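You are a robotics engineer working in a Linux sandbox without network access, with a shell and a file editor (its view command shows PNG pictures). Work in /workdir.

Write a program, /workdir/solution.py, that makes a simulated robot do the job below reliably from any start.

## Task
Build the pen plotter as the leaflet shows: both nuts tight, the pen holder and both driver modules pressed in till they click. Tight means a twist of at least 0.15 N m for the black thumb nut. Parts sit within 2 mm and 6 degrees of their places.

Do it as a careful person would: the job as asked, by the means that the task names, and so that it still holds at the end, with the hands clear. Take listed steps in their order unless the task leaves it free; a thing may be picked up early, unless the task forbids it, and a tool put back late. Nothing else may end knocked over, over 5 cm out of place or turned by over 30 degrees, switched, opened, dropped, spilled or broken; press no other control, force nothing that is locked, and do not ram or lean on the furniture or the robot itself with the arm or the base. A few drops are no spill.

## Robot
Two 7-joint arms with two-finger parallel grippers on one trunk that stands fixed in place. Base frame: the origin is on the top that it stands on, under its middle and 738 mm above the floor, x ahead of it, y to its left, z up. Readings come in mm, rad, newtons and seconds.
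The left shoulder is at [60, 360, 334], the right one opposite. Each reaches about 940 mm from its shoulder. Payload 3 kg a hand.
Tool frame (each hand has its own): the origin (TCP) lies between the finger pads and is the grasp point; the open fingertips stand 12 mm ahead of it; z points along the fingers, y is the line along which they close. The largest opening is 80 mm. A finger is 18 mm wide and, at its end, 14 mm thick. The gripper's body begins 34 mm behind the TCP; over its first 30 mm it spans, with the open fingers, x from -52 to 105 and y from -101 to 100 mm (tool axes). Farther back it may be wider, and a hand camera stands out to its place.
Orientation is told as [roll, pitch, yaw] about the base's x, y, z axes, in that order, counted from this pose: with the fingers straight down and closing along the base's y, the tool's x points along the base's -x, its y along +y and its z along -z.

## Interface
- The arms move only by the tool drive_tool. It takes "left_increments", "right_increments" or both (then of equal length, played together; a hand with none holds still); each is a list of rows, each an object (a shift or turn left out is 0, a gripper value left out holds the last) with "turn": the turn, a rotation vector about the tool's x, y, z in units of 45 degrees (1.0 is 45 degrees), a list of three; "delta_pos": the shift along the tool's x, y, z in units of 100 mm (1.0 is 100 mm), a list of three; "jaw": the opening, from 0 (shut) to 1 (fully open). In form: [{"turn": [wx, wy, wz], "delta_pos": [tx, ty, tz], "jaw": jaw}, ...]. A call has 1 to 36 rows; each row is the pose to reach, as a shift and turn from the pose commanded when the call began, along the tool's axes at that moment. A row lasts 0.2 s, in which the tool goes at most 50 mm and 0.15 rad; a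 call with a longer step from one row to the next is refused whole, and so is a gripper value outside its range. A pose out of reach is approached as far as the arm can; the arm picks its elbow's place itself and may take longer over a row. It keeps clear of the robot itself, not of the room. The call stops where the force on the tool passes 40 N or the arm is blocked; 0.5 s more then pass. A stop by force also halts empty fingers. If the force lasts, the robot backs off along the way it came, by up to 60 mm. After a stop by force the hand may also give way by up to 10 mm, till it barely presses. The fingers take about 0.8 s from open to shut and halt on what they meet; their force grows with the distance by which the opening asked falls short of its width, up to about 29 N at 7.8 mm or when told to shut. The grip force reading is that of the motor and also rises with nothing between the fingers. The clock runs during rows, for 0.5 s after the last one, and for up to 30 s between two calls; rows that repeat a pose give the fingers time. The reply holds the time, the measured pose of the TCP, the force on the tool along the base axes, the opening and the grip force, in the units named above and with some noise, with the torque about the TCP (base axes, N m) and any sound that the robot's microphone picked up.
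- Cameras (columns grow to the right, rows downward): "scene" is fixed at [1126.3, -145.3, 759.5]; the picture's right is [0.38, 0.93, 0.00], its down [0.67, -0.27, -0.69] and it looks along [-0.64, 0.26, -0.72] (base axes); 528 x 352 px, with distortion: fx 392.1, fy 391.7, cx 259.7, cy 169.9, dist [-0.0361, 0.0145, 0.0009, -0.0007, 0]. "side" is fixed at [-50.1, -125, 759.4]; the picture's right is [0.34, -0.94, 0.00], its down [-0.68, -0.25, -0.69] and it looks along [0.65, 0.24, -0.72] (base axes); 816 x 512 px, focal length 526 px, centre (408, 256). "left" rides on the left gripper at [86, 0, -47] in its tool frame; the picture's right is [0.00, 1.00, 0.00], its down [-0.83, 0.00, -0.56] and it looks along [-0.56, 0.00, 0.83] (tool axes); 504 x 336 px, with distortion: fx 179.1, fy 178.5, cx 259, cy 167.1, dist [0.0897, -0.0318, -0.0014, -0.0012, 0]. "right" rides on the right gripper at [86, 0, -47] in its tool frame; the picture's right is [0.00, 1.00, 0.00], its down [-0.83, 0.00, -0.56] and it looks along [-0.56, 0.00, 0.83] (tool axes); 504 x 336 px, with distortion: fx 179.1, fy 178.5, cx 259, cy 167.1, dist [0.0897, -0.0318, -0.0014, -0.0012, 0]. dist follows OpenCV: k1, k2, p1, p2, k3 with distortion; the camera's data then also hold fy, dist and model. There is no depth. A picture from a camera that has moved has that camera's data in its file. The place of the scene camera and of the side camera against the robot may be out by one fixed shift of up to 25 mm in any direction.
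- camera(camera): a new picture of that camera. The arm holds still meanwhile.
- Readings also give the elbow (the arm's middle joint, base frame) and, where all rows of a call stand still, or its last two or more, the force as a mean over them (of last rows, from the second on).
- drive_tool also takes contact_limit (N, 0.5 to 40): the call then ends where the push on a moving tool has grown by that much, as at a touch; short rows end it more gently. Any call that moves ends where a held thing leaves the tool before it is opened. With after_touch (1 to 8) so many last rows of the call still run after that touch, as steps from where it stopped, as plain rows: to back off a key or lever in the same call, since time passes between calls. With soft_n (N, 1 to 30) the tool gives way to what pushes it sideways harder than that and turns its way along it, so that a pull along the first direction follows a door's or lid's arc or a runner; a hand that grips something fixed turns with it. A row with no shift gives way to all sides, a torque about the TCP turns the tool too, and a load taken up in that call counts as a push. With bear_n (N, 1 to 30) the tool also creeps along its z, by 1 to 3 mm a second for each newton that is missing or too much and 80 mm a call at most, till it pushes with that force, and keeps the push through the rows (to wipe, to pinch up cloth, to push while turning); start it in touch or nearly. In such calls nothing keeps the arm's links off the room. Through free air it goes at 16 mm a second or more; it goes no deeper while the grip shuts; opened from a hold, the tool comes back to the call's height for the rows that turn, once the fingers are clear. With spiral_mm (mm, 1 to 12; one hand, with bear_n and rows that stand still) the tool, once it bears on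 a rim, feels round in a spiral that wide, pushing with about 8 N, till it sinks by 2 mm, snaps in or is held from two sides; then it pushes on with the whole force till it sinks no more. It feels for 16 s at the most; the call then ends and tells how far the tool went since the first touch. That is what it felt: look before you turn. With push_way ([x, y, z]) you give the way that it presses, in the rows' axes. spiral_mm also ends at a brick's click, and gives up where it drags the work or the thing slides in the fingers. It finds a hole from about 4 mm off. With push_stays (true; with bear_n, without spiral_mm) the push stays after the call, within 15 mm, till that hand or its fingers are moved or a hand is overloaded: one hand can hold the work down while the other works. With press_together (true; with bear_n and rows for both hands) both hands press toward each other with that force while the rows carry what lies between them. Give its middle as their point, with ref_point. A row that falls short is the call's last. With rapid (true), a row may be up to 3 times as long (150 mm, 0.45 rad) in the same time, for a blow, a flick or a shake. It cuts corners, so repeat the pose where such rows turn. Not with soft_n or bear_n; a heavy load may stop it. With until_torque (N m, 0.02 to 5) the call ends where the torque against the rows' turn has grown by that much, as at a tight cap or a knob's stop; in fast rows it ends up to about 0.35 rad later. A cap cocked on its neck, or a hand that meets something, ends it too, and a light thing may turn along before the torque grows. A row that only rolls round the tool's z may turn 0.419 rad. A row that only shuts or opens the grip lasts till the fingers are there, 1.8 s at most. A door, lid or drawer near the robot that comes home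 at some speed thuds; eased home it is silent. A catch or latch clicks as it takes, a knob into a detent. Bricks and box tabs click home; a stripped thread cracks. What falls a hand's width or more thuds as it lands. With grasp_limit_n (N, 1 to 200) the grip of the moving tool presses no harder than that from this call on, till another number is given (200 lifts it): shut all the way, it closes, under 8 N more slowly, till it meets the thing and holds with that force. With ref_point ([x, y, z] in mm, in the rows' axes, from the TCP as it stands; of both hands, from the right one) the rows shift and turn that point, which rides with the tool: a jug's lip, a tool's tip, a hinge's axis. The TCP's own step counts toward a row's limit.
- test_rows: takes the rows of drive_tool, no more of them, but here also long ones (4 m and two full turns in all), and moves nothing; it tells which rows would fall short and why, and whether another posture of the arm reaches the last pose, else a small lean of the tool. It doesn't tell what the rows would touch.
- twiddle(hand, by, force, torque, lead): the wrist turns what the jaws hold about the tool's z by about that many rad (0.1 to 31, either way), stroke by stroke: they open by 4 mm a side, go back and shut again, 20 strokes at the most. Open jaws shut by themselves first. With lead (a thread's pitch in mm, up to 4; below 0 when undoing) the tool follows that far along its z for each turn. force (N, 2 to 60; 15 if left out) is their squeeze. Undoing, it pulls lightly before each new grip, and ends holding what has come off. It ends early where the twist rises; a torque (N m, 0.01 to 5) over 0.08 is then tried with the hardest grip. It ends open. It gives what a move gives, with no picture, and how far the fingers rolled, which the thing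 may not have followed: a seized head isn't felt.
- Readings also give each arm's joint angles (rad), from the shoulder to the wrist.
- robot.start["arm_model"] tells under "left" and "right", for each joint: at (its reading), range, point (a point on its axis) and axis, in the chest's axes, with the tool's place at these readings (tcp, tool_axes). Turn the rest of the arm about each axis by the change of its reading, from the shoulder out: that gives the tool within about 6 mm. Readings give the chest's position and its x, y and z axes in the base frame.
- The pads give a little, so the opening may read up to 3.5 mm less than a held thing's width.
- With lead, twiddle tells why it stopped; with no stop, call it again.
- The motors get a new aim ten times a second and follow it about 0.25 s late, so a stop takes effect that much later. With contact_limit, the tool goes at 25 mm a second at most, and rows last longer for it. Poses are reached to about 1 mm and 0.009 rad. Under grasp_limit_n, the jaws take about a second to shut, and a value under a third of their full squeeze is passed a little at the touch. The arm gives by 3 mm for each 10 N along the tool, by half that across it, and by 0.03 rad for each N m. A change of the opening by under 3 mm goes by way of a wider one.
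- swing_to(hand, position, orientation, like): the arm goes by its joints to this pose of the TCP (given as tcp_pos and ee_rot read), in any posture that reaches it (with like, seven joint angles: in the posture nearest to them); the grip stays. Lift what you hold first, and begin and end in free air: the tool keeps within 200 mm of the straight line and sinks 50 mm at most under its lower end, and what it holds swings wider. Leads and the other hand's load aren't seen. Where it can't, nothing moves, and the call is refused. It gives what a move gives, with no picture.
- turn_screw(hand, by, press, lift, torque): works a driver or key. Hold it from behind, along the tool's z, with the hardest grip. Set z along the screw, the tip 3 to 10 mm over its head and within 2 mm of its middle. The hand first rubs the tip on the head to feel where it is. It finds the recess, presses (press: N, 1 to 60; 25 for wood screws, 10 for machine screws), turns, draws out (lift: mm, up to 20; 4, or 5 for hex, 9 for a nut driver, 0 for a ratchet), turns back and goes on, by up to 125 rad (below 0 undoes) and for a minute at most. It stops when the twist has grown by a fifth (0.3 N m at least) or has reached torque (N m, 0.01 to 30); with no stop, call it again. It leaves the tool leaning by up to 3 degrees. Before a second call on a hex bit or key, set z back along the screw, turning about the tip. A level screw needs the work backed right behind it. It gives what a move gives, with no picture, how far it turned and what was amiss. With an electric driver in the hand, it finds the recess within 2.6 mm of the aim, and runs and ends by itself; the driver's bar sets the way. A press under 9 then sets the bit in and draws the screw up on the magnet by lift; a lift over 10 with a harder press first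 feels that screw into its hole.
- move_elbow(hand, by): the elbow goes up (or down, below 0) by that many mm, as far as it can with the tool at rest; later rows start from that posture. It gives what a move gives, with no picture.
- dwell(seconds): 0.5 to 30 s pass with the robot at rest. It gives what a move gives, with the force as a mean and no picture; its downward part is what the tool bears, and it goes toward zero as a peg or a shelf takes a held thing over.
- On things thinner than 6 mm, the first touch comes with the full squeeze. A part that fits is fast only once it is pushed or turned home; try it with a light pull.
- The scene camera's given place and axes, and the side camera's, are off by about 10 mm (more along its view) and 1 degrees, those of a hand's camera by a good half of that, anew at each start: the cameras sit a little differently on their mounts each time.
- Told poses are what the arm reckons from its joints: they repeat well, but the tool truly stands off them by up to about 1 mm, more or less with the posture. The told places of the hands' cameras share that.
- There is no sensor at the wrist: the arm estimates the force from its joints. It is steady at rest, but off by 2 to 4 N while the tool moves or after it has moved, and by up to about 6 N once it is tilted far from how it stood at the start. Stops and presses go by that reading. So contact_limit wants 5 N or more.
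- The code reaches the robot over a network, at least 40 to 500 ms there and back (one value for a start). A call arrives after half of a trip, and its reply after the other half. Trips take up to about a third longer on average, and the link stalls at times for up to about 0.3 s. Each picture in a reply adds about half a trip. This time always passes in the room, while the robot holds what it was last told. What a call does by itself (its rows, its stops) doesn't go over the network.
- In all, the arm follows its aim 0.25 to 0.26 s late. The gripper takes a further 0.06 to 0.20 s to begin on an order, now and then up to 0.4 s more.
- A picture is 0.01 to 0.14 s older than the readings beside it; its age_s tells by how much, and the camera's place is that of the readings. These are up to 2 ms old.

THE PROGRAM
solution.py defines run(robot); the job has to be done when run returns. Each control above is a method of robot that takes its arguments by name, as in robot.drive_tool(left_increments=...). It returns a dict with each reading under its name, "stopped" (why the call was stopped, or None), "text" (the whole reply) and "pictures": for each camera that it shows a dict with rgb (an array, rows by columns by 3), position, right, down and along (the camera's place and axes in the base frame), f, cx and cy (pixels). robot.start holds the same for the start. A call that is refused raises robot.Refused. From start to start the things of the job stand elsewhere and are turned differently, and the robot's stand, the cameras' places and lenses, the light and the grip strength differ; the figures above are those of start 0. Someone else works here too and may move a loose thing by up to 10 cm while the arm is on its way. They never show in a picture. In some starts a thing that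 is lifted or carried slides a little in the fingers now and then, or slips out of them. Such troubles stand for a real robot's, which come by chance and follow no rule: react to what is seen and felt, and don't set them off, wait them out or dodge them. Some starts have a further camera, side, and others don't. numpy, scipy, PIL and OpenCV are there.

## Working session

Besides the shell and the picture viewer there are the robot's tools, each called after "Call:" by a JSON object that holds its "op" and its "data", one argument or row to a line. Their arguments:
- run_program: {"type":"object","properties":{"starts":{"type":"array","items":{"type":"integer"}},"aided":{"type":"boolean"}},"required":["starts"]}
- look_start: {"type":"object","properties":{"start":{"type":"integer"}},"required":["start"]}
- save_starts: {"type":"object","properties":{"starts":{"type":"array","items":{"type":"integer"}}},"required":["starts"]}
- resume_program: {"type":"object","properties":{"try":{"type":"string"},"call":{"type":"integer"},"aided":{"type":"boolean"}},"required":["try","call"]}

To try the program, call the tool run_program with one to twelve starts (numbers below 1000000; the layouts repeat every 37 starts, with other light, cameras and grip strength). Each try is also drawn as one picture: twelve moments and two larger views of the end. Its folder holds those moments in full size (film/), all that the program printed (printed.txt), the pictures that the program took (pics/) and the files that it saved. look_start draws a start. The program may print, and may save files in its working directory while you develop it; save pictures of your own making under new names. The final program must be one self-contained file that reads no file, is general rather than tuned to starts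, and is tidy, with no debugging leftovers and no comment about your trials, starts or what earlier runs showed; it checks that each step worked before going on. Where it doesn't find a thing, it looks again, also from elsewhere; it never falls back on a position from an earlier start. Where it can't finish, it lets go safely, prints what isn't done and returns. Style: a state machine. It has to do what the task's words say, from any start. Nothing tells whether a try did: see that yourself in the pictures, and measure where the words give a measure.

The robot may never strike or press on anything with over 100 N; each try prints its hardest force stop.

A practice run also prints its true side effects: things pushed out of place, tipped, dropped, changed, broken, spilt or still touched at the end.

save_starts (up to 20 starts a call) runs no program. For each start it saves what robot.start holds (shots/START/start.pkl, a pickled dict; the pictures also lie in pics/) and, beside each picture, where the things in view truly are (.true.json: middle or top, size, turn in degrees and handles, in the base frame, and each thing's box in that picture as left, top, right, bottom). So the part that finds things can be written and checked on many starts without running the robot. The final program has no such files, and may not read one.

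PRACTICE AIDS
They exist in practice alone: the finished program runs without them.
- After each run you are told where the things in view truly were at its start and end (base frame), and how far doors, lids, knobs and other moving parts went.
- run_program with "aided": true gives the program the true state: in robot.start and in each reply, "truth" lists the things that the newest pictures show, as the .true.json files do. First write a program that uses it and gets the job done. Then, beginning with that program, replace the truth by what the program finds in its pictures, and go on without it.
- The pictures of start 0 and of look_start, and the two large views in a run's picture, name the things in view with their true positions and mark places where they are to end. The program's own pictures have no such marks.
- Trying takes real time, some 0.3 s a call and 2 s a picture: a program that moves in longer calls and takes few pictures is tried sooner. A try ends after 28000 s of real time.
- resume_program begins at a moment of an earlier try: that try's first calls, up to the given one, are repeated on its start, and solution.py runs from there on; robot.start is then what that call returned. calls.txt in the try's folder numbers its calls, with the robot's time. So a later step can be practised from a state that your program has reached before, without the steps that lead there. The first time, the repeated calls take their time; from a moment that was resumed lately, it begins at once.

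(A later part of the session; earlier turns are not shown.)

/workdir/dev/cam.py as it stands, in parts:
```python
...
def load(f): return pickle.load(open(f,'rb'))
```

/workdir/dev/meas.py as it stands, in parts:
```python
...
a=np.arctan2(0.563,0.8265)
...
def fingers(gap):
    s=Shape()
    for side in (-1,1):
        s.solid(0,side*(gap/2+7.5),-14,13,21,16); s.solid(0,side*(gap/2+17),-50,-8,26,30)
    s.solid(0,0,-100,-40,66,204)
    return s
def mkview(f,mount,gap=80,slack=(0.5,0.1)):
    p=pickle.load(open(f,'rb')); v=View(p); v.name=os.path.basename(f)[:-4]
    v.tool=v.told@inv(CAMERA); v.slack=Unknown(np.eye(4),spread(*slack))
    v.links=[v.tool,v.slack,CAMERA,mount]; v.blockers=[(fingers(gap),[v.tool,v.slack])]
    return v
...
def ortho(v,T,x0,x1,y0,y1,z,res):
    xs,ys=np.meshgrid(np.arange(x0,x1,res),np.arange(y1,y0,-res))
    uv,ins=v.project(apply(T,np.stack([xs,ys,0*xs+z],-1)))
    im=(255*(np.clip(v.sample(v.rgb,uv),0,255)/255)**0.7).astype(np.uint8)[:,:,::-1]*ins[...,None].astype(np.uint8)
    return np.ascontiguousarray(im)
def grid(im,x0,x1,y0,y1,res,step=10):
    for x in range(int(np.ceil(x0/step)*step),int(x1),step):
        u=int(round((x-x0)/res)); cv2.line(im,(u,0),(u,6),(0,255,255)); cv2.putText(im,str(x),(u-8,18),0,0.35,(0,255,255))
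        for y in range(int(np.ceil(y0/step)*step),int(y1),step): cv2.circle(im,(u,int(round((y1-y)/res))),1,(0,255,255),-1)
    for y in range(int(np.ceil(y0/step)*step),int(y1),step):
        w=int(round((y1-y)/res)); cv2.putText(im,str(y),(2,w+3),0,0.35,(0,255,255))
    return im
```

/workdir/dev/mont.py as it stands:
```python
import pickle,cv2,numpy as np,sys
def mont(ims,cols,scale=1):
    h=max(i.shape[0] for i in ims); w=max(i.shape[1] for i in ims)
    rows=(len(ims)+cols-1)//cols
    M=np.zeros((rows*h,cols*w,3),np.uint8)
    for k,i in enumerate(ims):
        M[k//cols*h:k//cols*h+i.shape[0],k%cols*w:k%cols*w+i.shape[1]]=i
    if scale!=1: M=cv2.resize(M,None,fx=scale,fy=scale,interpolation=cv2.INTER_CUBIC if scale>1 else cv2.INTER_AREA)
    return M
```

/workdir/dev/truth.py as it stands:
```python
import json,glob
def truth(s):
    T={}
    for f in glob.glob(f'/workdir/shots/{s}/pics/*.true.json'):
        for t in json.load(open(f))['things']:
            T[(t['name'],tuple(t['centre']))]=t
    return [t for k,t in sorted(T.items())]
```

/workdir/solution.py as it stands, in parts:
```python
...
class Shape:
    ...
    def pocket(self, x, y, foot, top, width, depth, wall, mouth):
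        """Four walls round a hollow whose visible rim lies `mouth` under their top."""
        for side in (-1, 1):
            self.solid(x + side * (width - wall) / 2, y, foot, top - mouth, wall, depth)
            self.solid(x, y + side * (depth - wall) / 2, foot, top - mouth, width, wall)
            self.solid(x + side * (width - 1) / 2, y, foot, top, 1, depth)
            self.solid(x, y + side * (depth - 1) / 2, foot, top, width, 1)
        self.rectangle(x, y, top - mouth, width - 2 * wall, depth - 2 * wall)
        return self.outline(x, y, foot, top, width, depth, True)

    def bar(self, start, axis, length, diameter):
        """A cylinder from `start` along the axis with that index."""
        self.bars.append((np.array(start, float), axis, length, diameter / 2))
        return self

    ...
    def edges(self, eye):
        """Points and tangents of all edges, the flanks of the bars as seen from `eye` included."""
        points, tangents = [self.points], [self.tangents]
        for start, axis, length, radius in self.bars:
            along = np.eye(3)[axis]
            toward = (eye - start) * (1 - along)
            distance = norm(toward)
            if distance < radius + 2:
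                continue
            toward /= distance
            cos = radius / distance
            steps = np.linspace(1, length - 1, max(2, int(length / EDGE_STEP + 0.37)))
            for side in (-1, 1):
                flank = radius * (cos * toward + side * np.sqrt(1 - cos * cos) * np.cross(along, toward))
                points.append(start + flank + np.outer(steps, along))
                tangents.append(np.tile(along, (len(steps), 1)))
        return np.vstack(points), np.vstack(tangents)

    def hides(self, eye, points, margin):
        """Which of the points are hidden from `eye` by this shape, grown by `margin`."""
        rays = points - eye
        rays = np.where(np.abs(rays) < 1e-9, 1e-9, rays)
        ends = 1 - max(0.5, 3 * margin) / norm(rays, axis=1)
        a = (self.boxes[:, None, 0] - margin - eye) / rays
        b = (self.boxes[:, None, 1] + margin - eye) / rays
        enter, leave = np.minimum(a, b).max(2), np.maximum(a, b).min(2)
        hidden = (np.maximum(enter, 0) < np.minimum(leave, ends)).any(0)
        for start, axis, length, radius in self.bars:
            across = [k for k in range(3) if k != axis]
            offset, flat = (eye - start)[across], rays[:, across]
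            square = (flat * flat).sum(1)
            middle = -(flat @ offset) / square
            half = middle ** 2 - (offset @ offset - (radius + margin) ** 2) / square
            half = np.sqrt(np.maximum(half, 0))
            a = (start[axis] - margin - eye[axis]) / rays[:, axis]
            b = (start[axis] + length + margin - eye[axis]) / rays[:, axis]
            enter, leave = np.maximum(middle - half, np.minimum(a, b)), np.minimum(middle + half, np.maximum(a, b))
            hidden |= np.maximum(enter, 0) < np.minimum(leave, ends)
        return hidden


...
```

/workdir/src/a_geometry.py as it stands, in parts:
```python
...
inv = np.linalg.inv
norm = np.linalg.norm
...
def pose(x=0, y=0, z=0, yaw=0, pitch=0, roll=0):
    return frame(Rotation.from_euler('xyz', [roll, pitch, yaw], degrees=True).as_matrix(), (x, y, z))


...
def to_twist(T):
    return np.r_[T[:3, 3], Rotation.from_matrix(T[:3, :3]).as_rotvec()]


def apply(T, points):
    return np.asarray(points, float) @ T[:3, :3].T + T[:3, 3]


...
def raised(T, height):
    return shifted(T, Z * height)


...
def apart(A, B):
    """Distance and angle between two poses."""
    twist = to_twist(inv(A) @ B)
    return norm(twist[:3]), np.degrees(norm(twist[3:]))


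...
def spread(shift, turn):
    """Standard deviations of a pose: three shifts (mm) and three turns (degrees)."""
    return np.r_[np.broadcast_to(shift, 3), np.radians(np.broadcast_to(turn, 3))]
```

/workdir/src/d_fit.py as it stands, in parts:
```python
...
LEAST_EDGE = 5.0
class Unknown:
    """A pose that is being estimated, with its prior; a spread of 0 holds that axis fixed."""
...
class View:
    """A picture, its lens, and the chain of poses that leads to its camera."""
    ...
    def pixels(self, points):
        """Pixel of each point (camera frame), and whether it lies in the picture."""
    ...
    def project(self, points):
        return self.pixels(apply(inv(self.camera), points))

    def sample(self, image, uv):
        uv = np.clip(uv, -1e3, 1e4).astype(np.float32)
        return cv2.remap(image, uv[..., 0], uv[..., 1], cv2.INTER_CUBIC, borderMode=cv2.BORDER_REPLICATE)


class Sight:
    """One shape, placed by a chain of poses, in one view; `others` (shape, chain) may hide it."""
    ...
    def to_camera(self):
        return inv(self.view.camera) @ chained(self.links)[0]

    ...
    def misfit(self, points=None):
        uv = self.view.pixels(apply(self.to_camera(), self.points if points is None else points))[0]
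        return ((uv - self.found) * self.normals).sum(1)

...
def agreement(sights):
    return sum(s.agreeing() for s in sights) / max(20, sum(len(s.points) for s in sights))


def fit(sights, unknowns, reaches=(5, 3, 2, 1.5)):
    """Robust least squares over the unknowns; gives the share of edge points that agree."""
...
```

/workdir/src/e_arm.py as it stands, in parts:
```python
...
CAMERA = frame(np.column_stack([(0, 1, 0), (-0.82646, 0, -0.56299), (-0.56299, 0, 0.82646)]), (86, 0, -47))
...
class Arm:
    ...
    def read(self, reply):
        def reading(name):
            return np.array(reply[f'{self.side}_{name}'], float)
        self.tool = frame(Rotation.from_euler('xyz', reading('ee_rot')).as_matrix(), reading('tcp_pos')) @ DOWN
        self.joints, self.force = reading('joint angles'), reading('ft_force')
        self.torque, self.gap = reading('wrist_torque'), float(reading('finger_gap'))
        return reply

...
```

View /workdir/v/a.png

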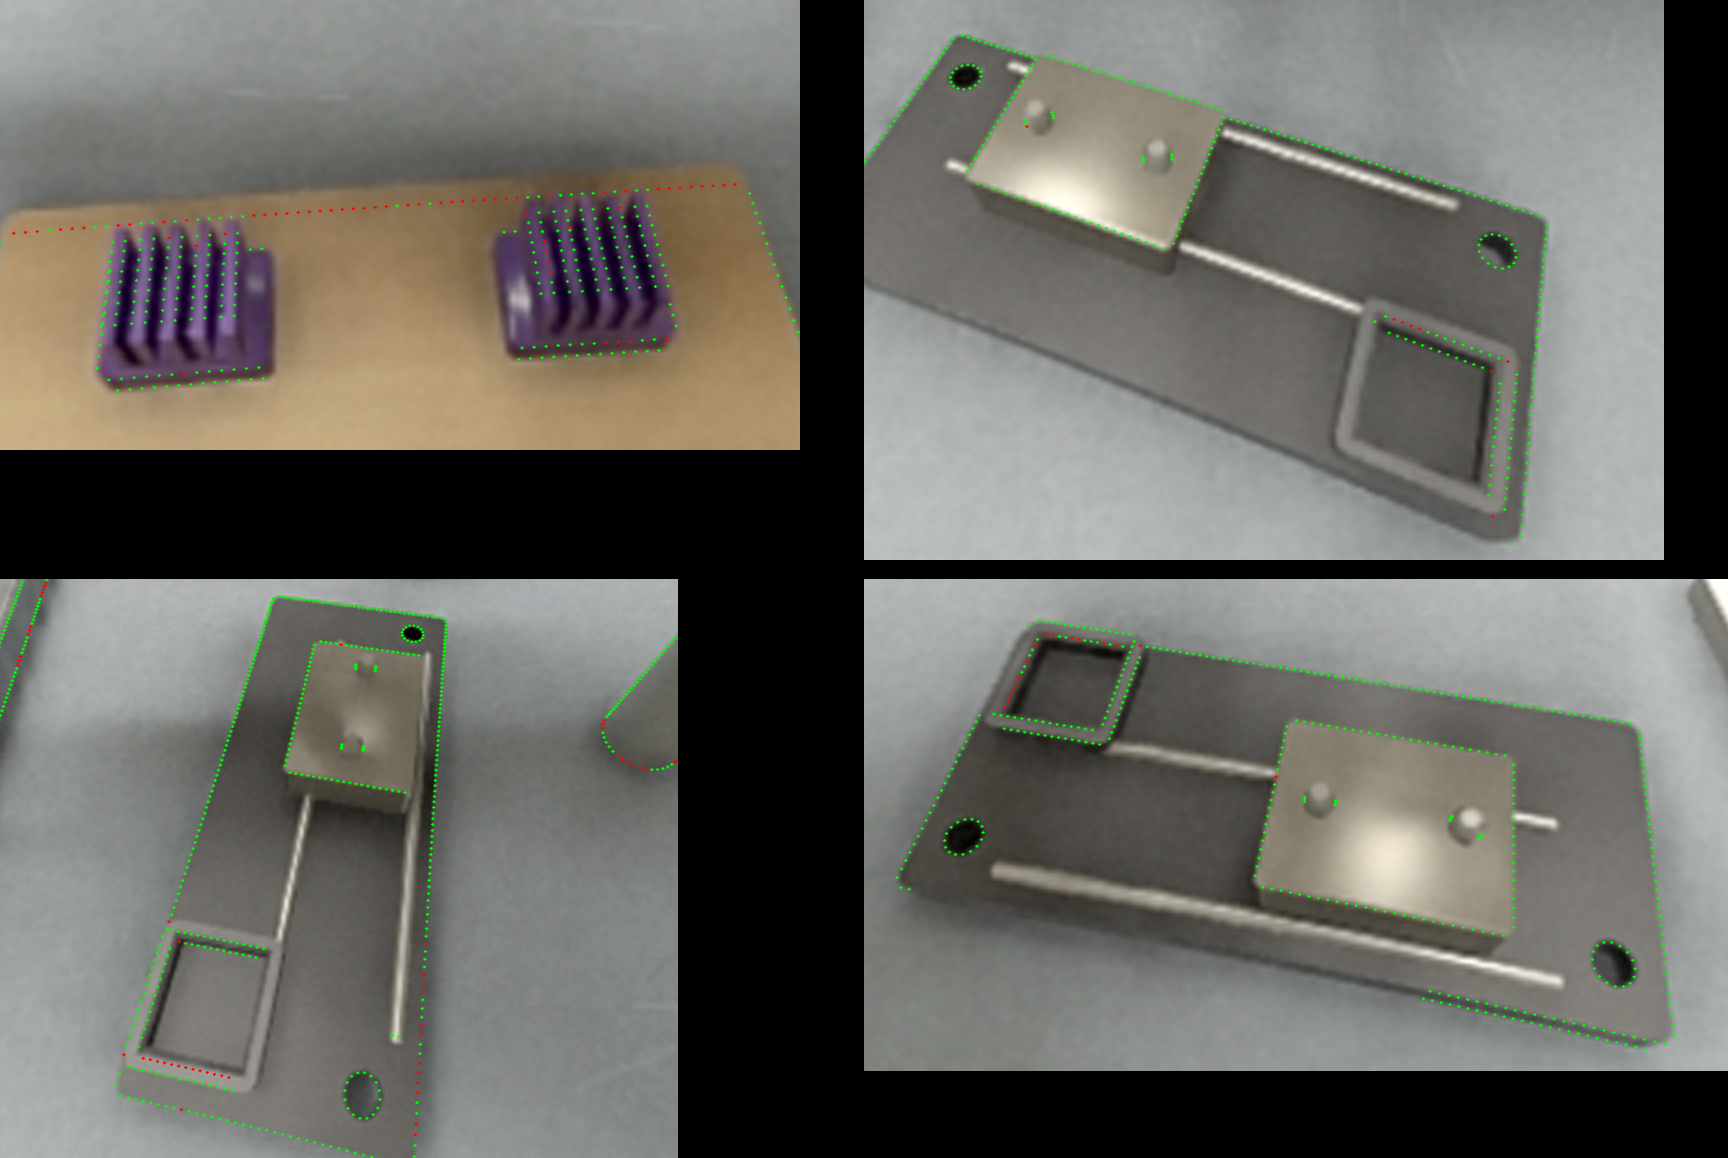

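```bash
cd /workdir/dev && cat > q.py <<'E'
from meas import *
D='/workdir/runs/006_start0/'
M,P,things,slack=pickle.load(open('m5.pkl','rb'))
mount=Unknown(M,spread(1,1))
T=dict(things)
ims=[]
for z in (13,15):
  for n in ('sled0','sled1','sled2','sled3'):
    v=mkview(D+n+'.pkl',mount); v.slack.T=slack[n]
    ims.append(grid(ortho(v,T['sled'],-3,36,30,69,z,0.1),-3,36,30,69,0.1,5))
cv2.imwrite('/workdir/v/a.png',mont(ims,4))
E
python3 q.py
```

```text
(no output)
```

View /workdir/v/a.png

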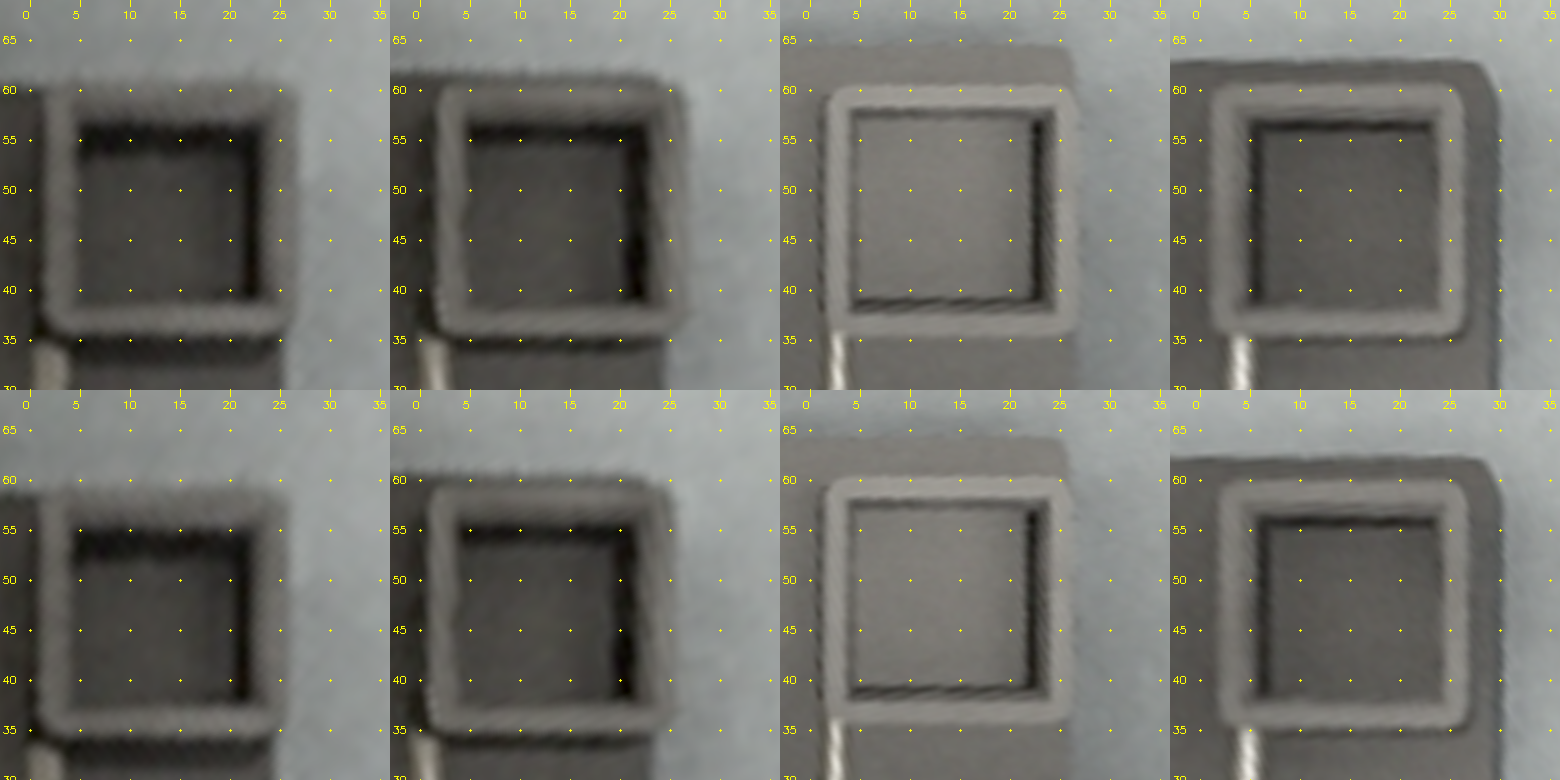

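```bash
cd /workdir && cp -r src src_v0 && cat > src/b_shape.py <<'E'
# ----------------------------------------------------------------------------
# Shapes: coloured boxes and round bars, with the edges that a picture shows of them
# ----------------------------------------------------------------------------

EDGE_STEP = 1.5


class Shape:
    def __init__(self):
        self.boxes, self.box_colours = np.zeros((0, 2, 3)), []
        self.bars, self.bar_colours = [], []
        self.marks = []
        self.points = np.zeros((0, 3))
        self.tangents = np.zeros((0, 3))

    def line(self, a, b, trim=1.5):
        a, b = np.array(a, float), np.array(b, float)
        length = norm(b - a)
        if length > 2 * trim + 1:
            steps = np.linspace(trim, length - trim, min(70, int(length / EDGE_STEP + 0.37)))
            self._add_edge(a + np.outer(steps / length, b - a), (b - a) / length)
        return self

    def rectangle(self, x, y, z, width, depth):
        corners = [(x + i * width / 2, y + j * depth / 2, z) for i, j in ((-1, -1), (1, -1), (1, 1), (-1, 1))]
        for k in range(4):
            self.line(corners[k - 1], corners[k])
        return self

    def circle(self, x, y, z, diameter):
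        angles = np.linspace(0, 2 * np.pi, max(16, int(np.pi * diameter / EDGE_STEP)), endpoint=False)
        cos, sin, nil = np.cos(angles), np.sin(angles), 0 * angles
        self._add_edge(np.c_[cos, sin, nil] * diameter / 2 + (x, y, z), np.c_[-sin, cos, nil])
        return self

    def solid(self, colour, x, y, foot, top, width, depth):
        """A box without edges."""
        corners = [(x - width / 2, y - depth / 2, foot), (x + width / 2, y + depth / 2, top)]
        self.boxes = np.concatenate([self.boxes, [corners]])
        self.box_colours.append(colour)
        return self

    def block(self, colour, x, y, foot, top, width, depth, foot_edge=True):
        self.solid(colour, x, y, foot, top, width, depth).rectangle(x, y, top, width, depth)
        return self.rectangle(x, y, foot, width, depth) if foot_edge else self

    def pocket(self, colour, x, y, foot, top, width, depth, wall, mouth=1.3):
        """Four walls round a hollow whose visible rim lies `mouth` under their top."""
        for side in (-1, 1):
            self.solid(colour, x + side * (width - wall) / 2, y, foot, top - mouth, wall, depth)
            self.solid(colour, x, y + side * (depth - wall) / 2, foot, top - mouth, width, wall)
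            self.solid(colour, x + side * (width - 1) / 2, y, foot, top, 1, depth)
            self.solid(colour, x, y + side * (depth - 1) / 2, foot, top, width, 1)
        self.rectangle(x, y, top - mouth, width - 2 * wall, depth - 2 * wall)
        return self.rectangle(x, y, top, width, depth).rectangle(x, y, foot, width, depth)

    def bar(self, colour, start, axis, length, diameter, flanks=True):
        """A cylinder from `start` along the axis with that index."""
        self.bars.append((np.array(start, float), axis, length, diameter / 2, flanks))
        self.bar_colours.append(colour)
        return self

    def drum(self, colour, foot, top, diameter):
        self.circle(0, 0, foot, diameter).circle(0, 0, top, diameter)
        return self.bar(colour, (0, 0, foot), 2, top - foot, diameter)

    def label(self, colour, x, y, z, width, depth):
        self.marks.append((colour, np.array([x, y, z]), np.array([width / 2, depth / 2, 0.1]), np.inf))
        return self.rectangle(x, y, z, width, depth)

    def hole(self, x, y, z, diameter):
        self.marks.append(('black', np.array([x, y, z]), np.array([diameter / 2, diameter / 2, 0.1]), 2))
        return self.circle(x, y, z, diameter)

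    def _add_edge(self, points, tangents):
        self.points = np.vstack([self.points, points])
        self.tangents = np.vstack([self.tangents, np.broadcast_to(tangents, points.shape)])

    def edges(self, eye):
        """Points and tangents of all edges, the flanks of the bars as seen from `eye` included."""
        points, tangents = [self.points], [self.tangents]
        for start, axis, length, radius, flanks in self.bars:
            along = np.eye(3)[axis]
            toward = (eye - start) * (1 - along)
            distance = norm(toward)
            if not flanks or distance < radius + 2:
                continue
            toward /= distance
            cos = radius / distance
            steps = np.linspace(1, length - 1, max(2, int(length / EDGE_STEP + 0.37)))
            for side in (-1, 1):
                flank = radius * (cos * toward + side * np.sqrt(1 - cos * cos) * np.cross(along, toward))
                points.append(start + flank + np.outer(steps, along))
                tangents.append(np.tile(along, (len(steps), 1)))
        return np.vstack(points), np.vstack(tangents)

    def depths(self, eye, rays, margin=0.0):
        """For each solid and ray from `eye`, the multiple of the ray at which it enters, or infinity."""
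        rays = np.where(np.abs(rays) < 1e-9, 1e-9, rays)
        enter, leave = np.zeros((len(self.boxes), len(rays))), np.inf
        for k in range(3):
            a = (self.boxes[:, :1, k] - margin - eye[k]) / rays[:, k]
            b = (self.boxes[:, 1:, k] + margin - eye[k]) / rays[:, k]
            enter, leave = np.maximum(enter, np.minimum(a, b)), np.minimum(leave, np.maximum(a, b))
        depths = [np.where(enter < leave, enter, np.inf)]
        for start, axis, length, radius, _ in self.bars:
            across = [k for k in range(3) if k != axis]
            offset, flat = (eye - start)[across], rays[:, across]
            square = (flat * flat).sum(1)
            middle = -(flat @ offset) / square
            half = np.sqrt(np.maximum(middle ** 2 - (offset @ offset - (radius + margin) ** 2) / square, 0))
            a = (start[axis] - margin - eye[axis]) / rays[:, axis]
            b = (start[axis] + length + margin - eye[axis]) / rays[:, axis]
            enter, leave = np.maximum(middle - half, np.minimum(a, b)), np.minimum(middle + half, np.maximum(a, b))
            depths.append(np.where(np.maximum(enter, 0) < leave, enter, np.inf))
        return np.vstack(depths)

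    def hides(self, eye, points, margin):
        """Which of the points are hidden from `eye` by this shape, grown by `margin`."""
        rays = points - eye
        return self.depths(eye, rays, margin).min(0) < 1 - max(0.5, 3 * margin) / norm(rays, axis=1)

    def paint(self, eye, rays):
        """For each ray the index of the colour that it meets (-1 for none), and its depth."""
        depths = self.depths(eye, rays)
        depth = depths.min(0)
        hit = np.flatnonzero(np.isfinite(depth))
        colours = np.full(len(rays), -1)
        colours[hit] = np.array([COLOUR[c] for c in self.box_colours + self.bar_colours])[depths[:, hit].argmin(0)]
        points = eye + rays[hit] * depth[hit, None]
        for colour, middle, half, order in self.marks:
            colours[hit[norm((points - middle) / half, order, axis=1) < 1]] = COLOUR[colour]
        return colours, depth

    def cloud(self, step):
        """Points all over the shape's solids, about `step` apart."""
        def run(low, high):
            return np.linspace(low, high, int((high - low) / step) + 2)
        points = []
        for low, high in self.boxes:
            grid = np.stack(np.meshgrid(*map(run, low, high)), -1).reshape(-1, 3)
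            points.append(grid[((grid == low) | (grid == high)).any(1)])
        for start, axis, length, radius, _ in self.bars:
            angles = np.linspace(0, 2 * np.pi, max(8, int(7 * radius / step)), endpoint=False)
            ring = np.roll(np.c_[0 * angles, np.cos(angles), np.sin(angles)], axis, 1) * radius
            points += [start + ring + k * np.eye(3)[axis] for k in run(0, length)]
        return np.vstack(points)

    def distances(self, points):
        """How far each point lies outside the shape's boxes; below 0 inside."""
        outside = np.maximum(self.boxes[:, None, 0] - points, points - self.boxes[:, None, 1])
        return (norm(np.maximum(outside, 0), axis=2) + np.minimum(outside.max(2), 0)).min(0)


E
cat > src/c_parts.py <<'E'
# ----------------------------------------------------------------------------
# The kit. Each part's frame has x to the right, y to the back and z up from its foot,
# as the part sits in the plotter; the base's origin lies on its top face.
# ----------------------------------------------------------------------------

COLOUR = {name: k for k, name in enumerate(
    'mat steel slate black grey white paper cream teal red yellow purple blue orange brass wood'.split())}
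MAT_TOP = 2.0
STUDS = ((-88, 30), (88, 30))


def base_shape():
    shape = Shape().block('steel', 0, 0, -11, 0, 212, 170).label('cream', -71, -70.9, 0, 60.4, 11.2)
    for x, y in ((-18, 57), (-18, -57), (44, -66.4), (88, -66.4)):
        shape.bar('steel', (x, y, 0), 2, 6, 5.2)
    for x, y in STUDS:
        shape.bar('steel', (x, y, 0), 2, 84, 5.8)
    return shape


def sled_shape():
    shape = Shape().block('slate', 0, 0, 0, 7.7, 56, 130).hole(-18, 57, 7.7, 6.6).hole(-18, -57, 7.7, 6.6)
    shape.pocket('slate', 14, 48, 7.7, 13.7, 25, 25, 3).block('grey', -6, -18, 7.7, 21.6, 30, 40, False)
    shape.bar('grey', (-23, -48, 9.3), 1, 96, 3, False).bar('grey', (3, -48, 9.3), 1, 84, 3, False)
    return shape.bar('grey', (-6, -6, 21.6), 2, 5, 5).bar('grey', (-6, -30, 21.6), 2, 5, 5)


def motor_shape():
    shape = Shape().block('grey', 0, 0, 0.4, 17.3, 16.9, 16.9).label('orange', 0, 2, 17.3, 10.1, 8.2)
    return shape.bar('brass', (0, -59, 10), 1, 50, 2.9)


def bed_shape():
    shape = Shape().block('white', 0, 0, 0, 8.9, 58, 58)
    return shape.label('red', 0, 26, 8.9, 22, 4).label('red', 0, -26, 8.9, 22, 4)


def controller_shape():
    shape = Shape().block('red', 0, 0, 0, 8.8, 58, 42).hole(-22, -14, 8.8, 6).hole(22, -14, 8.8, 6)
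    return shape.pocket('black', -14, 6, 8.8, 15.7, 19.2, 12.2, 2.3).pocket('black', 14, 6, 8.8, 15.7, 19.2, 12.2, 2.3)


def module_shape():
    shape = Shape().solid('black', 0, 0, 0, 7.3, 14, 7).block('purple', 0, 0, 7.3, 11.2, 20, 15)
    for k in range(-2, 3):
        shape.block('purple', 3.17 * k, 0, 11.2, 21, 1.4, 13, False)
    return shape


def spacer_shape():
    return Shape().drum('grey', 0, 63.8, 19.8).hole(0, 0, 63.8, 6.4).hole(0, 0, 0, 6.4)


def gantry_shape():
    shape = Shape().block('teal', 0, 0, 0, 9.8, 202, 36).hole(-88, 0, 9.8, 6.7).hole(88, 0, 9.8, 6.7)
    shape.pocket('slate', 46, 5, 9.8, 15.8, 25, 25, 3).pocket('slate', -6, -6, 9.8, 19.8, 20, 14, 2.9)
    return shape.bar('grey', (-69, 14, 11.5), 0, 97, 3, False)


def nut_shape():
    return Shape().drum('black', 5.3, 14.5, 24.2).bar('black', (0, 0, 0), 2, 5.3, 14, False).hole(0, 0, 14.5, 6.2)


def holder_shape():
    return Shape().block('yellow', 0, 0, 10, 24, 22, 60).solid('yellow', 0, 23, 0, 10, 14, 8).hole(0, -19, 24, 10.5)


def pen_shape():
    shape = Shape().bar('blue', (0, 0, 8), 2, 55, 9.5).bar('blue', (0, 0, 0), 2, 8, 4, False)
    return shape.bar('blue', (0, 0, 63), 2, 29, 14.6).circle(0, 0, 63, 14.6).bar('blue', (0, 0, 92), 2, 3, 9, False)


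def rack_shape():
    return Shape().block('wood', 0, 0, 0, 16, 100, 160).block('wood', 28, 29, 16, 40, 26, 26)


def leaflet_shape():
    return Shape().block('paper', 0, 148.5, -3, 0, 420, 297, False)


def hand_shape(gap):
    """The gripper in its tool frame; the first four boxes are the fingers."""
    shape = Shape()
    for side in (-1, 1):
        shape.solid('black', 0, side * (gap / 2 + 7), -6, 12, 19, 14)
        shape.solid('grey', 0, side * (gap / 2 + 13), -34, -6, 23, 26)
    shape.solid('grey', 0, 0, -60, -34, 44, 204).solid('grey', 0, 0, -126, -60, 54, 208)
    shape.solid('grey', 0, 0, -126, -55, 66, 90).solid('black', -40.5, 0, -84, -43, 25, 38)
    return shape.solid('black', 87.5, 0, -84, -46, 37, 26).solid('black', 52.5, 0, -98, -62, 55, 12)


E
cd dev && cat > off.py <<'E'
import sys,pickle,glob,os,json,time; sys.path.insert(0,'/workdir/dev')
SRC=''.join(open(f).read() for f in sorted(glob.glob('/workdir/src/*.py')))
exec(compile(SRC,'SRC','exec'))
from mont import mont
from truth import truth
np.set_printoptions(precision=2,suppress=True,linewidth=170)
def picture(f):
    p=json.load(open(f[:-4]+'.json')); p['rgb']=cv2.imread(f)[:,:,::-1]; return p
def mkview(f,mount,gap=80,slack=(0.4,0.06)):
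    v=View(picture(f)); v.name=f
    v.tool=v.told@inv(CAMERA); v.slack=Unknown(np.eye(4),spread(*slack))
    v.links=[v.tool,v.slack,CAMERA,mount]; v.blockers=[(hand_shape(gap),[v.tool,v.slack])]
    return v
def draw(v,sights,sc=3,box=None):
    im=cv2.resize((255*(v.rgb/255)**0.7).astype(np.uint8)[:,:,::-1],None,fx=sc,fy=sc,interpolation=cv2.INTER_CUBIC)
    for s in sights:
        if s.view is not v or not len(s.points): continue
        uv=v.pixels(apply(s.to_camera(),s.points))[0]; m=s.misfit()
        for (x,y),mm,st in zip(uv,m,s.strength):
            col=(0,255,0) if abs(mm)<0.8 and st>LEAST_EDGE else (0,0,255)
            cv2.circle(im,(int(((x+.5)*sc-.5)*16),int(((y+.5)*sc-.5)*16)),12,col,-1,cv2.LINE_AA,4)
    if box is not None: im=im[max(0,box[1])*sc:box[3]*sc,max(0,box[0])*sc:box[2]*sc]
    return np.ascontiguousarray(im[::-1,::-1])
def ortho(v,T,x0,x1,y0,y1,z,res):
    xs,ys=np.meshgrid(np.arange(x0,x1,res),np.arange(y1,y0,-res))
    uv,ins=v.project(apply(T,np.stack([xs,ys,0*xs+z],-1)))
    im=(255*(np.clip(v.sample(v.rgb,uv),0,255)/255)**0.7).astype(np.uint8)[:,:,::-1]*ins[...,None].astype(np.uint8)
    return np.ascontiguousarray(im)
def grid(im,x0,x1,y0,y1,res,step=10):
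    for x in range(int(np.ceil(x0/step)*step),int(x1),step):
        u=int(round((x-x0)/res)); cv2.line(im,(u,0),(u,6),(0,255,255)); cv2.putText(im,str(x),(u-8,18),0,0.35,(0,255,255))
        for y in range(int(np.ceil(y0/step)*step),int(y1),step): cv2.circle(im,(u,int(round((y1-y)/res))),1,(0,255,255),-1)
    for y in range(int(np.ceil(y0/step)*step),int(y1),step):
        w=int(round((y1-y)/res)); cv2.putText(im,str(y),(2,w+3),0,0.35,(0,255,255))
    return im
NAMES={'plotter base':'base','bed sled':'sled','paper bed':'bed','plotter gantry':'gantry','sled motor':'motor','spacer tube':'spacer','controller board':'controller','plotter pen':'pen','black thumb nut':'nut','driver module':'module','pen holder':'holder','pen plotter leaflet':'leaflet'}
def true_poses(things):
    out=[]
    for t in things:
        k=NAMES.get(t['name'])
        if k is None: continue
        T=pose(t['centre'][0],t['centre'][1],t['foot_top_z'][0],t['yaw'])
        if k=='base': T=raised(T,14.5)
        if k=='motor': T=T@pose(0,24.5)
        if k=='leaflet': T=T@pose(0,-96,1,roll=63)
        out.append((k,T))
        if k=='holder': out.append(('rack',raised(T@pose(24,-31),-6)))
    return out
E
cat > col.py <<'E'
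from off import *
SH={k:globals()[k+'_shape']() for k in list(NAMES.values())+['rack']}
out={}
for s in (0,1,2,5,7,9,11,13):
    mount=Unknown(np.eye(4),spread((6,6,9),0.7))
    views=[mkview(f,mount) for f in sorted(glob.glob(f'../runs/009_start{s}/pics/*left.png'))[1:]]
    th=true_poses(truth(s))
    Us=[Unknown(T,spread([4,4,2],[1,0,1]) if k=='leaflet' else spread([.7,.7,0.5*(k=='base')],[0,0,0 if k in('nut','spacer','pen') else .7])) for k,T in th]
    sights=[Sight(v,SH[k],[u],[(SH[k2],[u2]) for (k2,_),u2 in zip(th,Us) if u2 is not u and norm(u2.T[:3,3]-T[:3,3])<170]) for v in views for (k,T),u in zip(th,Us) if v.project(T[:3,3])[1] or k in('base','leaflet')]
    big=[x for x in sights if x.shape in (SH['base'],SH['bed'],SH['gantry'],SH['sled'],SH['controller'])]
    fit(big,[mount],(12,8,5,3))
    a=fit(sights,[mount]+Us+[v.slack for v in views],(3,2,1.5))
    print(s,round(a,2),to_twist(mount.T)*[1,1,1,57.3,57.3,57.3],' '.join('%s %.2f'%(k[:4],agreement([x for x in sights if x.links[0] is u])) for (k,T),u in zip(th,Us)))
    print('   ',[(k,(to_twist(inv(T)@u.T)*[1,1,1,57.3,57.3,57.3]).round(1).tolist()) for (k,T),u in zip(th,Us) if k in('leaflet','rack','base')])
    out[s]=(mount.T,[v.slack.T for v in views],[(k,u.T) for (k,T),u in zip(th,Us)])
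    if s==0: cv2.imwrite('../v/a.png',mont([draw(views[k],sights,2) for k in (0,3,5,6)],2))
pickle.dump(out,open('col.pkl','wb'))
E
time python3 col.py
```

```text
0 0.0 [0. 0. 0. 0. 0. 0.] sled 0.00 nut 0.00 nut 0.00 cont 0.00 modu 0.00 modu 0.00 bed 0.00 hold 0.00 rack 0.00 leaf 0.00 base 0.00 gant 0.00 pen 0.00 moto 0.00 moto 0.00 spac 0.00 spac 0.00
    [('rack', [0.0, 0.0, 0.0, 0.0, 0.0, -0.0]), ('leaflet', [0.0, -0.0, 0.0, -0.0, -0.0, -0.0]), ('base', [0.0, 0.0, 0.0, 0.0, 0.0, 0.0])]
1 0.0 [0. 0. 0. 0. 0. 0.] sled 0.00 nut 0.00 nut 0.00 cont 0.00 modu 0.00 modu 0.00 bed 0.00 hold 0.00 rack 0.00 leaf 0.00 base 0.00 gant 0.00 pen 0.00 moto 0.00 moto 0.00 spac 0.00 spac 0.00
    [('rack', [-0.0, 0.0, 0.0, 0.0, 0.0, -0.0]), ('leaflet', [-0.0, -0.0, 0.0, -0.0, 0.0, -0.0]), ('base', [0.0, 0.0, 0.0, 0.0, 0.0, 0.0])]
2 0.0 [0. 0. 0. 0. 0. 0.] sled 0.00 nut 0.00 nut 0.00 cont 0.00 modu 0.00 modu 0.00 bed 0.00 hold 0.00 rack 0.00 leaf 0.00 base 0.00 gant 0.00 pen 0.00 moto 0.00 moto 0.00 spac 0.00 spac 0.00
    [('rack', [0.0, 0.0, 0.0, 0.0, 0.0, -0.0]), ('leaflet', [-0.0, 0.0, 0.0, 0.0, 0.0, 0.0]), ('base', [0.0, 0.0, 0.0, 0.0, 0.0, 0.0])]
5 0.0 [0. 0. 0. 0. 0. 0.] sled 0.00 nut 0.00 nut 0.00 cont 0.00 modu 0.00 modu 0.00 bed 0.00 hold 0.00 rack 0.00 leaf 0.00 base 0.00 gant 0.00 pen 0.00 moto 0.00 moto 0.00 spac 0.00 spac 0.00
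    [('rack', [0.0, 0.0, 0.0, 0.0, 0.0, -0.0]), ('leaflet', [0.0, -0.0, 0.0, -0.0, 0.0, -0.0]), ('base', [0.0, 0.0, 0.0, 0.0, 0.0, -0.0])]
7 0.0 [0. 0. 0. 0. 0. 0.] sled 0.00 nut 0.00 nut 0.00 cont 0.00 modu 0.00 modu 0.00 bed 0.00 hold 0.00 rack 0.00 leaf 0.00 base 0.00 gant 0.00 pen 0.00 moto 0.00 moto 0.00 spac 0.00 spac 0.00
    [('rack', [0.0, -0.0, 0.0, 0.0, 0.0, -0.0]), ('leaflet', [-0.0, -0.0, 0.0, -0.0, -0.0, 0.0]), ('base', [-0.0, -0.0, 0.0, 0.0, 0.0, 0.0])]
9 0.0 [0. 0. 0. 0. 0. 0.] sled 0.00 nut 0.00 nut 0.00 cont 0.00 modu 0.00 modu 0.00 bed 0.00 hold 0.00 rack 0.00 leaf 0.00 base 0.00 gant 0.00 pen 0.00 moto 0.00 moto 0.00 spac 0.00 spac 0.00
    [('rack', [0.0, 0.0, 0.0, 0.0, 0.0, 0.0]), ('leaflet', [0.0, 0.0, 0.0, -0.0, -0.0, -0.0]), ('base', [-0.0, 0.0, 0.0, 0.0, 0.0, -0.0])]
11 0.0 [0. 0. 0. 0. 0. 0.] sled 0.00 nut 0.00 nut 0.00 cont 0.00 modu 0.00 modu 0.00 bed 0.00 hold 0.00 rack 0.00 leaf 0.00 base 0.00 gant 0.00 pen 0.00 moto 0.00 moto 0.00 spac 0.00 spac 0.00
    [('rack', [0.0, 0.0, 0.0, 0.0, 0.0, -0.0]), ('leaflet', [0.0, 0.0, 0.0, -0.0, 0.0, -0.0]), ('base', [0.0, 0.0, 0.0, 0.0, 0.0, -0.0])]
13 0.0 [0. 0. 0. 0. 0. 0.] sled 0.00 nut 0.00 nut 0.00 cont 0.00 modu 0.00 modu 0.00 bed 0.00 hold 0.00 rack 0.00 leaf 0.00 base 0.00 gant 0.00 pen 0.00 moto 0.00 moto 0.00 spac 0.00 spac 0.00
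    [('rack', [0.0, 0.0, 0.0, 0.0, 0.0, 0.0]), ('leaflet', [0.0, 0.0, 0.0, -0.0, -0.0, -0.0]), ('base', [0.0, 0.0, 0.0, 0.0, 0.0, 0.0])]
real	0m6.138s
user	0m6.768s
sys	0m0.141s
```

```bash
cd /workdir && python3 - <<'E'
s=open('src/b_shape.py').read()
s=s.replace("depths = [np.where(enter < leave, enter, np.inf)]","depths = [np.where((0 < enter) & (enter < leave), enter, np.inf)]")
s=s.replace("depths.append(np.where(np.maximum(enter, 0) < leave, enter, np.inf))","depths.append(np.where((0 < enter) & (enter < leave), enter, np.inf))")
open('src/b_shape.py','w').write(s)
E
cd dev; export OMP_NUM_THREADS=1 OPENBLAS_NUM_THREADS=1; time python3 col.py
```

```text
0 0.94 [-0.24  3.89 -8.72 -0.04 -0.07  0.13] sled 0.98 nut 0.97 nut 0.98 cont 0.97 modu 0.99 modu 1.00 bed 0.99 hold 1.00 rack 0.97 leaf 0.94 base 0.88 gant 0.97 pen 0.96 moto 0.88 moto 0.99 spac 0.84 spac 0.90
    [('rack', [0.5, -0.9, 0.0, -0.0, -0.0, -0.0]), ('leaflet', [0.4, 0.7, 1.3, 0.0, 0.0, 0.3]), ('base', [-0.3, 0.3, 0.3, 0.0, -0.0, 0.0])]
1 0.91 [ 2.45  3.46 -2.77 -0.12 -0.01 -0.2 ] sled 0.94 nut 0.97 nut 0.92 cont 0.88 modu 1.00 modu 1.00 bed 0.98 hold 0.97 rack 0.95 leaf 0.78 base 0.86 gant 0.93 pen 0.94 moto 0.97 moto 0.96 spac 0.84 spac 0.79
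    [('rack', [0.4, -1.0, 0.0, -0.0, -0.0, 0.1]), ('leaflet', [1.3, 2.0, 1.5, -0.4, 0.0, 0.6]), ('base', [0.5, 0.1, 0.1, 0.0, -0.0, -0.0])]
2 0.93 [ 1.46 -3.02 -6.38 -0.53  0.21 -0.19] sled 0.96 nut 0.96 nut 0.98 cont 0.97 modu 1.00 modu 1.00 bed 0.99 hold 0.95 rack 0.96 leaf 0.86 base 0.88 gant 0.97 pen 0.97 moto 0.98 moto 0.97 spac 0.85 spac 0.83
    [('rack', [0.5, -0.0, 0.0, -0.0, -0.0, 0.3]), ('leaflet', [0.0, 2.5, 0.9, -1.9, 0.0, 0.0]), ('base', [0.0, 0.2, 0.3, 0.0, -0.0, -0.1])]
5 0.92 [ 1.88 -3.97  4.02 -0.2  -0.44  0.41] sled 0.94 nut 0.96 nut 0.96 cont 0.95 modu 0.97 modu 1.00 bed 1.00 hold 0.96 rack 0.95 leaf 0.83 base 0.85 gant 0.91 pen 0.99 moto 0.96 moto 0.91 spac 0.92 spac 0.86
    [('rack', [-0.1, -0.8, 0.0, -0.0, -0.0, -0.1]), ('leaflet', [0.1, 1.1, 0.6, -0.6, 0.0, 0.2]), ('base', [0.1, 0.3, 0.0, -0.0, -0.0, -0.1])]
7 0.95 [  2.31  -1.1  -12.26   0.49  -0.08  -0.53] sled 0.98 nut 0.98 nut 0.97 cont 0.95 modu 0.99 modu 1.00 bed 1.00 hold 0.97 rack 0.96 leaf 0.83 base 0.91 gant 0.97 pen 0.93 moto 0.94 moto 0.97 spac 0.91 spac 0.91
    [('rack', [0.4, -0.5, 0.0, -0.0, -0.0, 0.2]), ('leaflet', [0.5, 2.2, 0.5, -0.5, 0.0, 0.3]), ('base', [0.3, -0.2, 0.2, 0.0, -0.0, -0.1])]
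9 0.93 [ 1.92  6.25 -8.11 -0.05 -0.05 -0.53] sled 0.97 nut 0.99 nut 0.98 cont 0.94 modu 0.95 modu 0.97 bed 0.98 hold 0.95 rack 0.93 leaf 1.00 base 0.87 gant 0.97 pen 0.93 moto 0.95 moto 0.96 spac 0.84 spac 0.94
    [('rack', [0.6, -0.6, 0.0, -0.0, -0.0, 0.2]), ('leaflet', [-0.5, 3.9, 1.4, -1.4, 0.0, 0.0]), ('base', [-0.1, 0.4, 0.3, 0.0, -0.0, -0.1])]
11 0.93 [ 0.19  3.25 -5.73 -0.07 -0.5   0.47] sled 0.97 nut 0.94 nut 0.97 cont 0.92 modu 0.98 modu 0.99 bed 0.98 hold 0.98 rack 0.97 leaf 0.96 base 0.86 gant 0.93 pen 0.98 moto 0.96 moto 0.95 spac 0.87 spac 0.93
    [('rack', [0.4, -1.0, 0.0, -0.0, -0.0, 0.2]), ('leaflet', [0.5, 3.4, 2.4, -0.4, 0.0, 0.4]), ('base', [-0.3, 0.6, 0.2, 0.0, -0.0, 0.3])]
13 0.93 [-2.04 -3.07 -4.96  0.35  0.11 -0.36] sled 0.97 nut 0.98 nut 0.97 cont 0.93 modu 0.98 modu 1.00 bed 1.00 hold 0.96 rack 0.95 leaf 0.97 base 0.87 gant 0.94 pen 0.98 moto 0.94 moto 0.94 spac 0.94 spac 0.80
    [('rack', [0.0, -0.5, -0.0, -0.0, -0.0, -0.2]), ('leaflet', [-0.7, 1.1, 1.1, -0.5, 0.0, 0.2]), ('base', [0.1, 0.9, 0.5, 0.0, -0.0, 0.3])]
real	0m15.510s
user	0m15.412s
sys	0m0.092s
```

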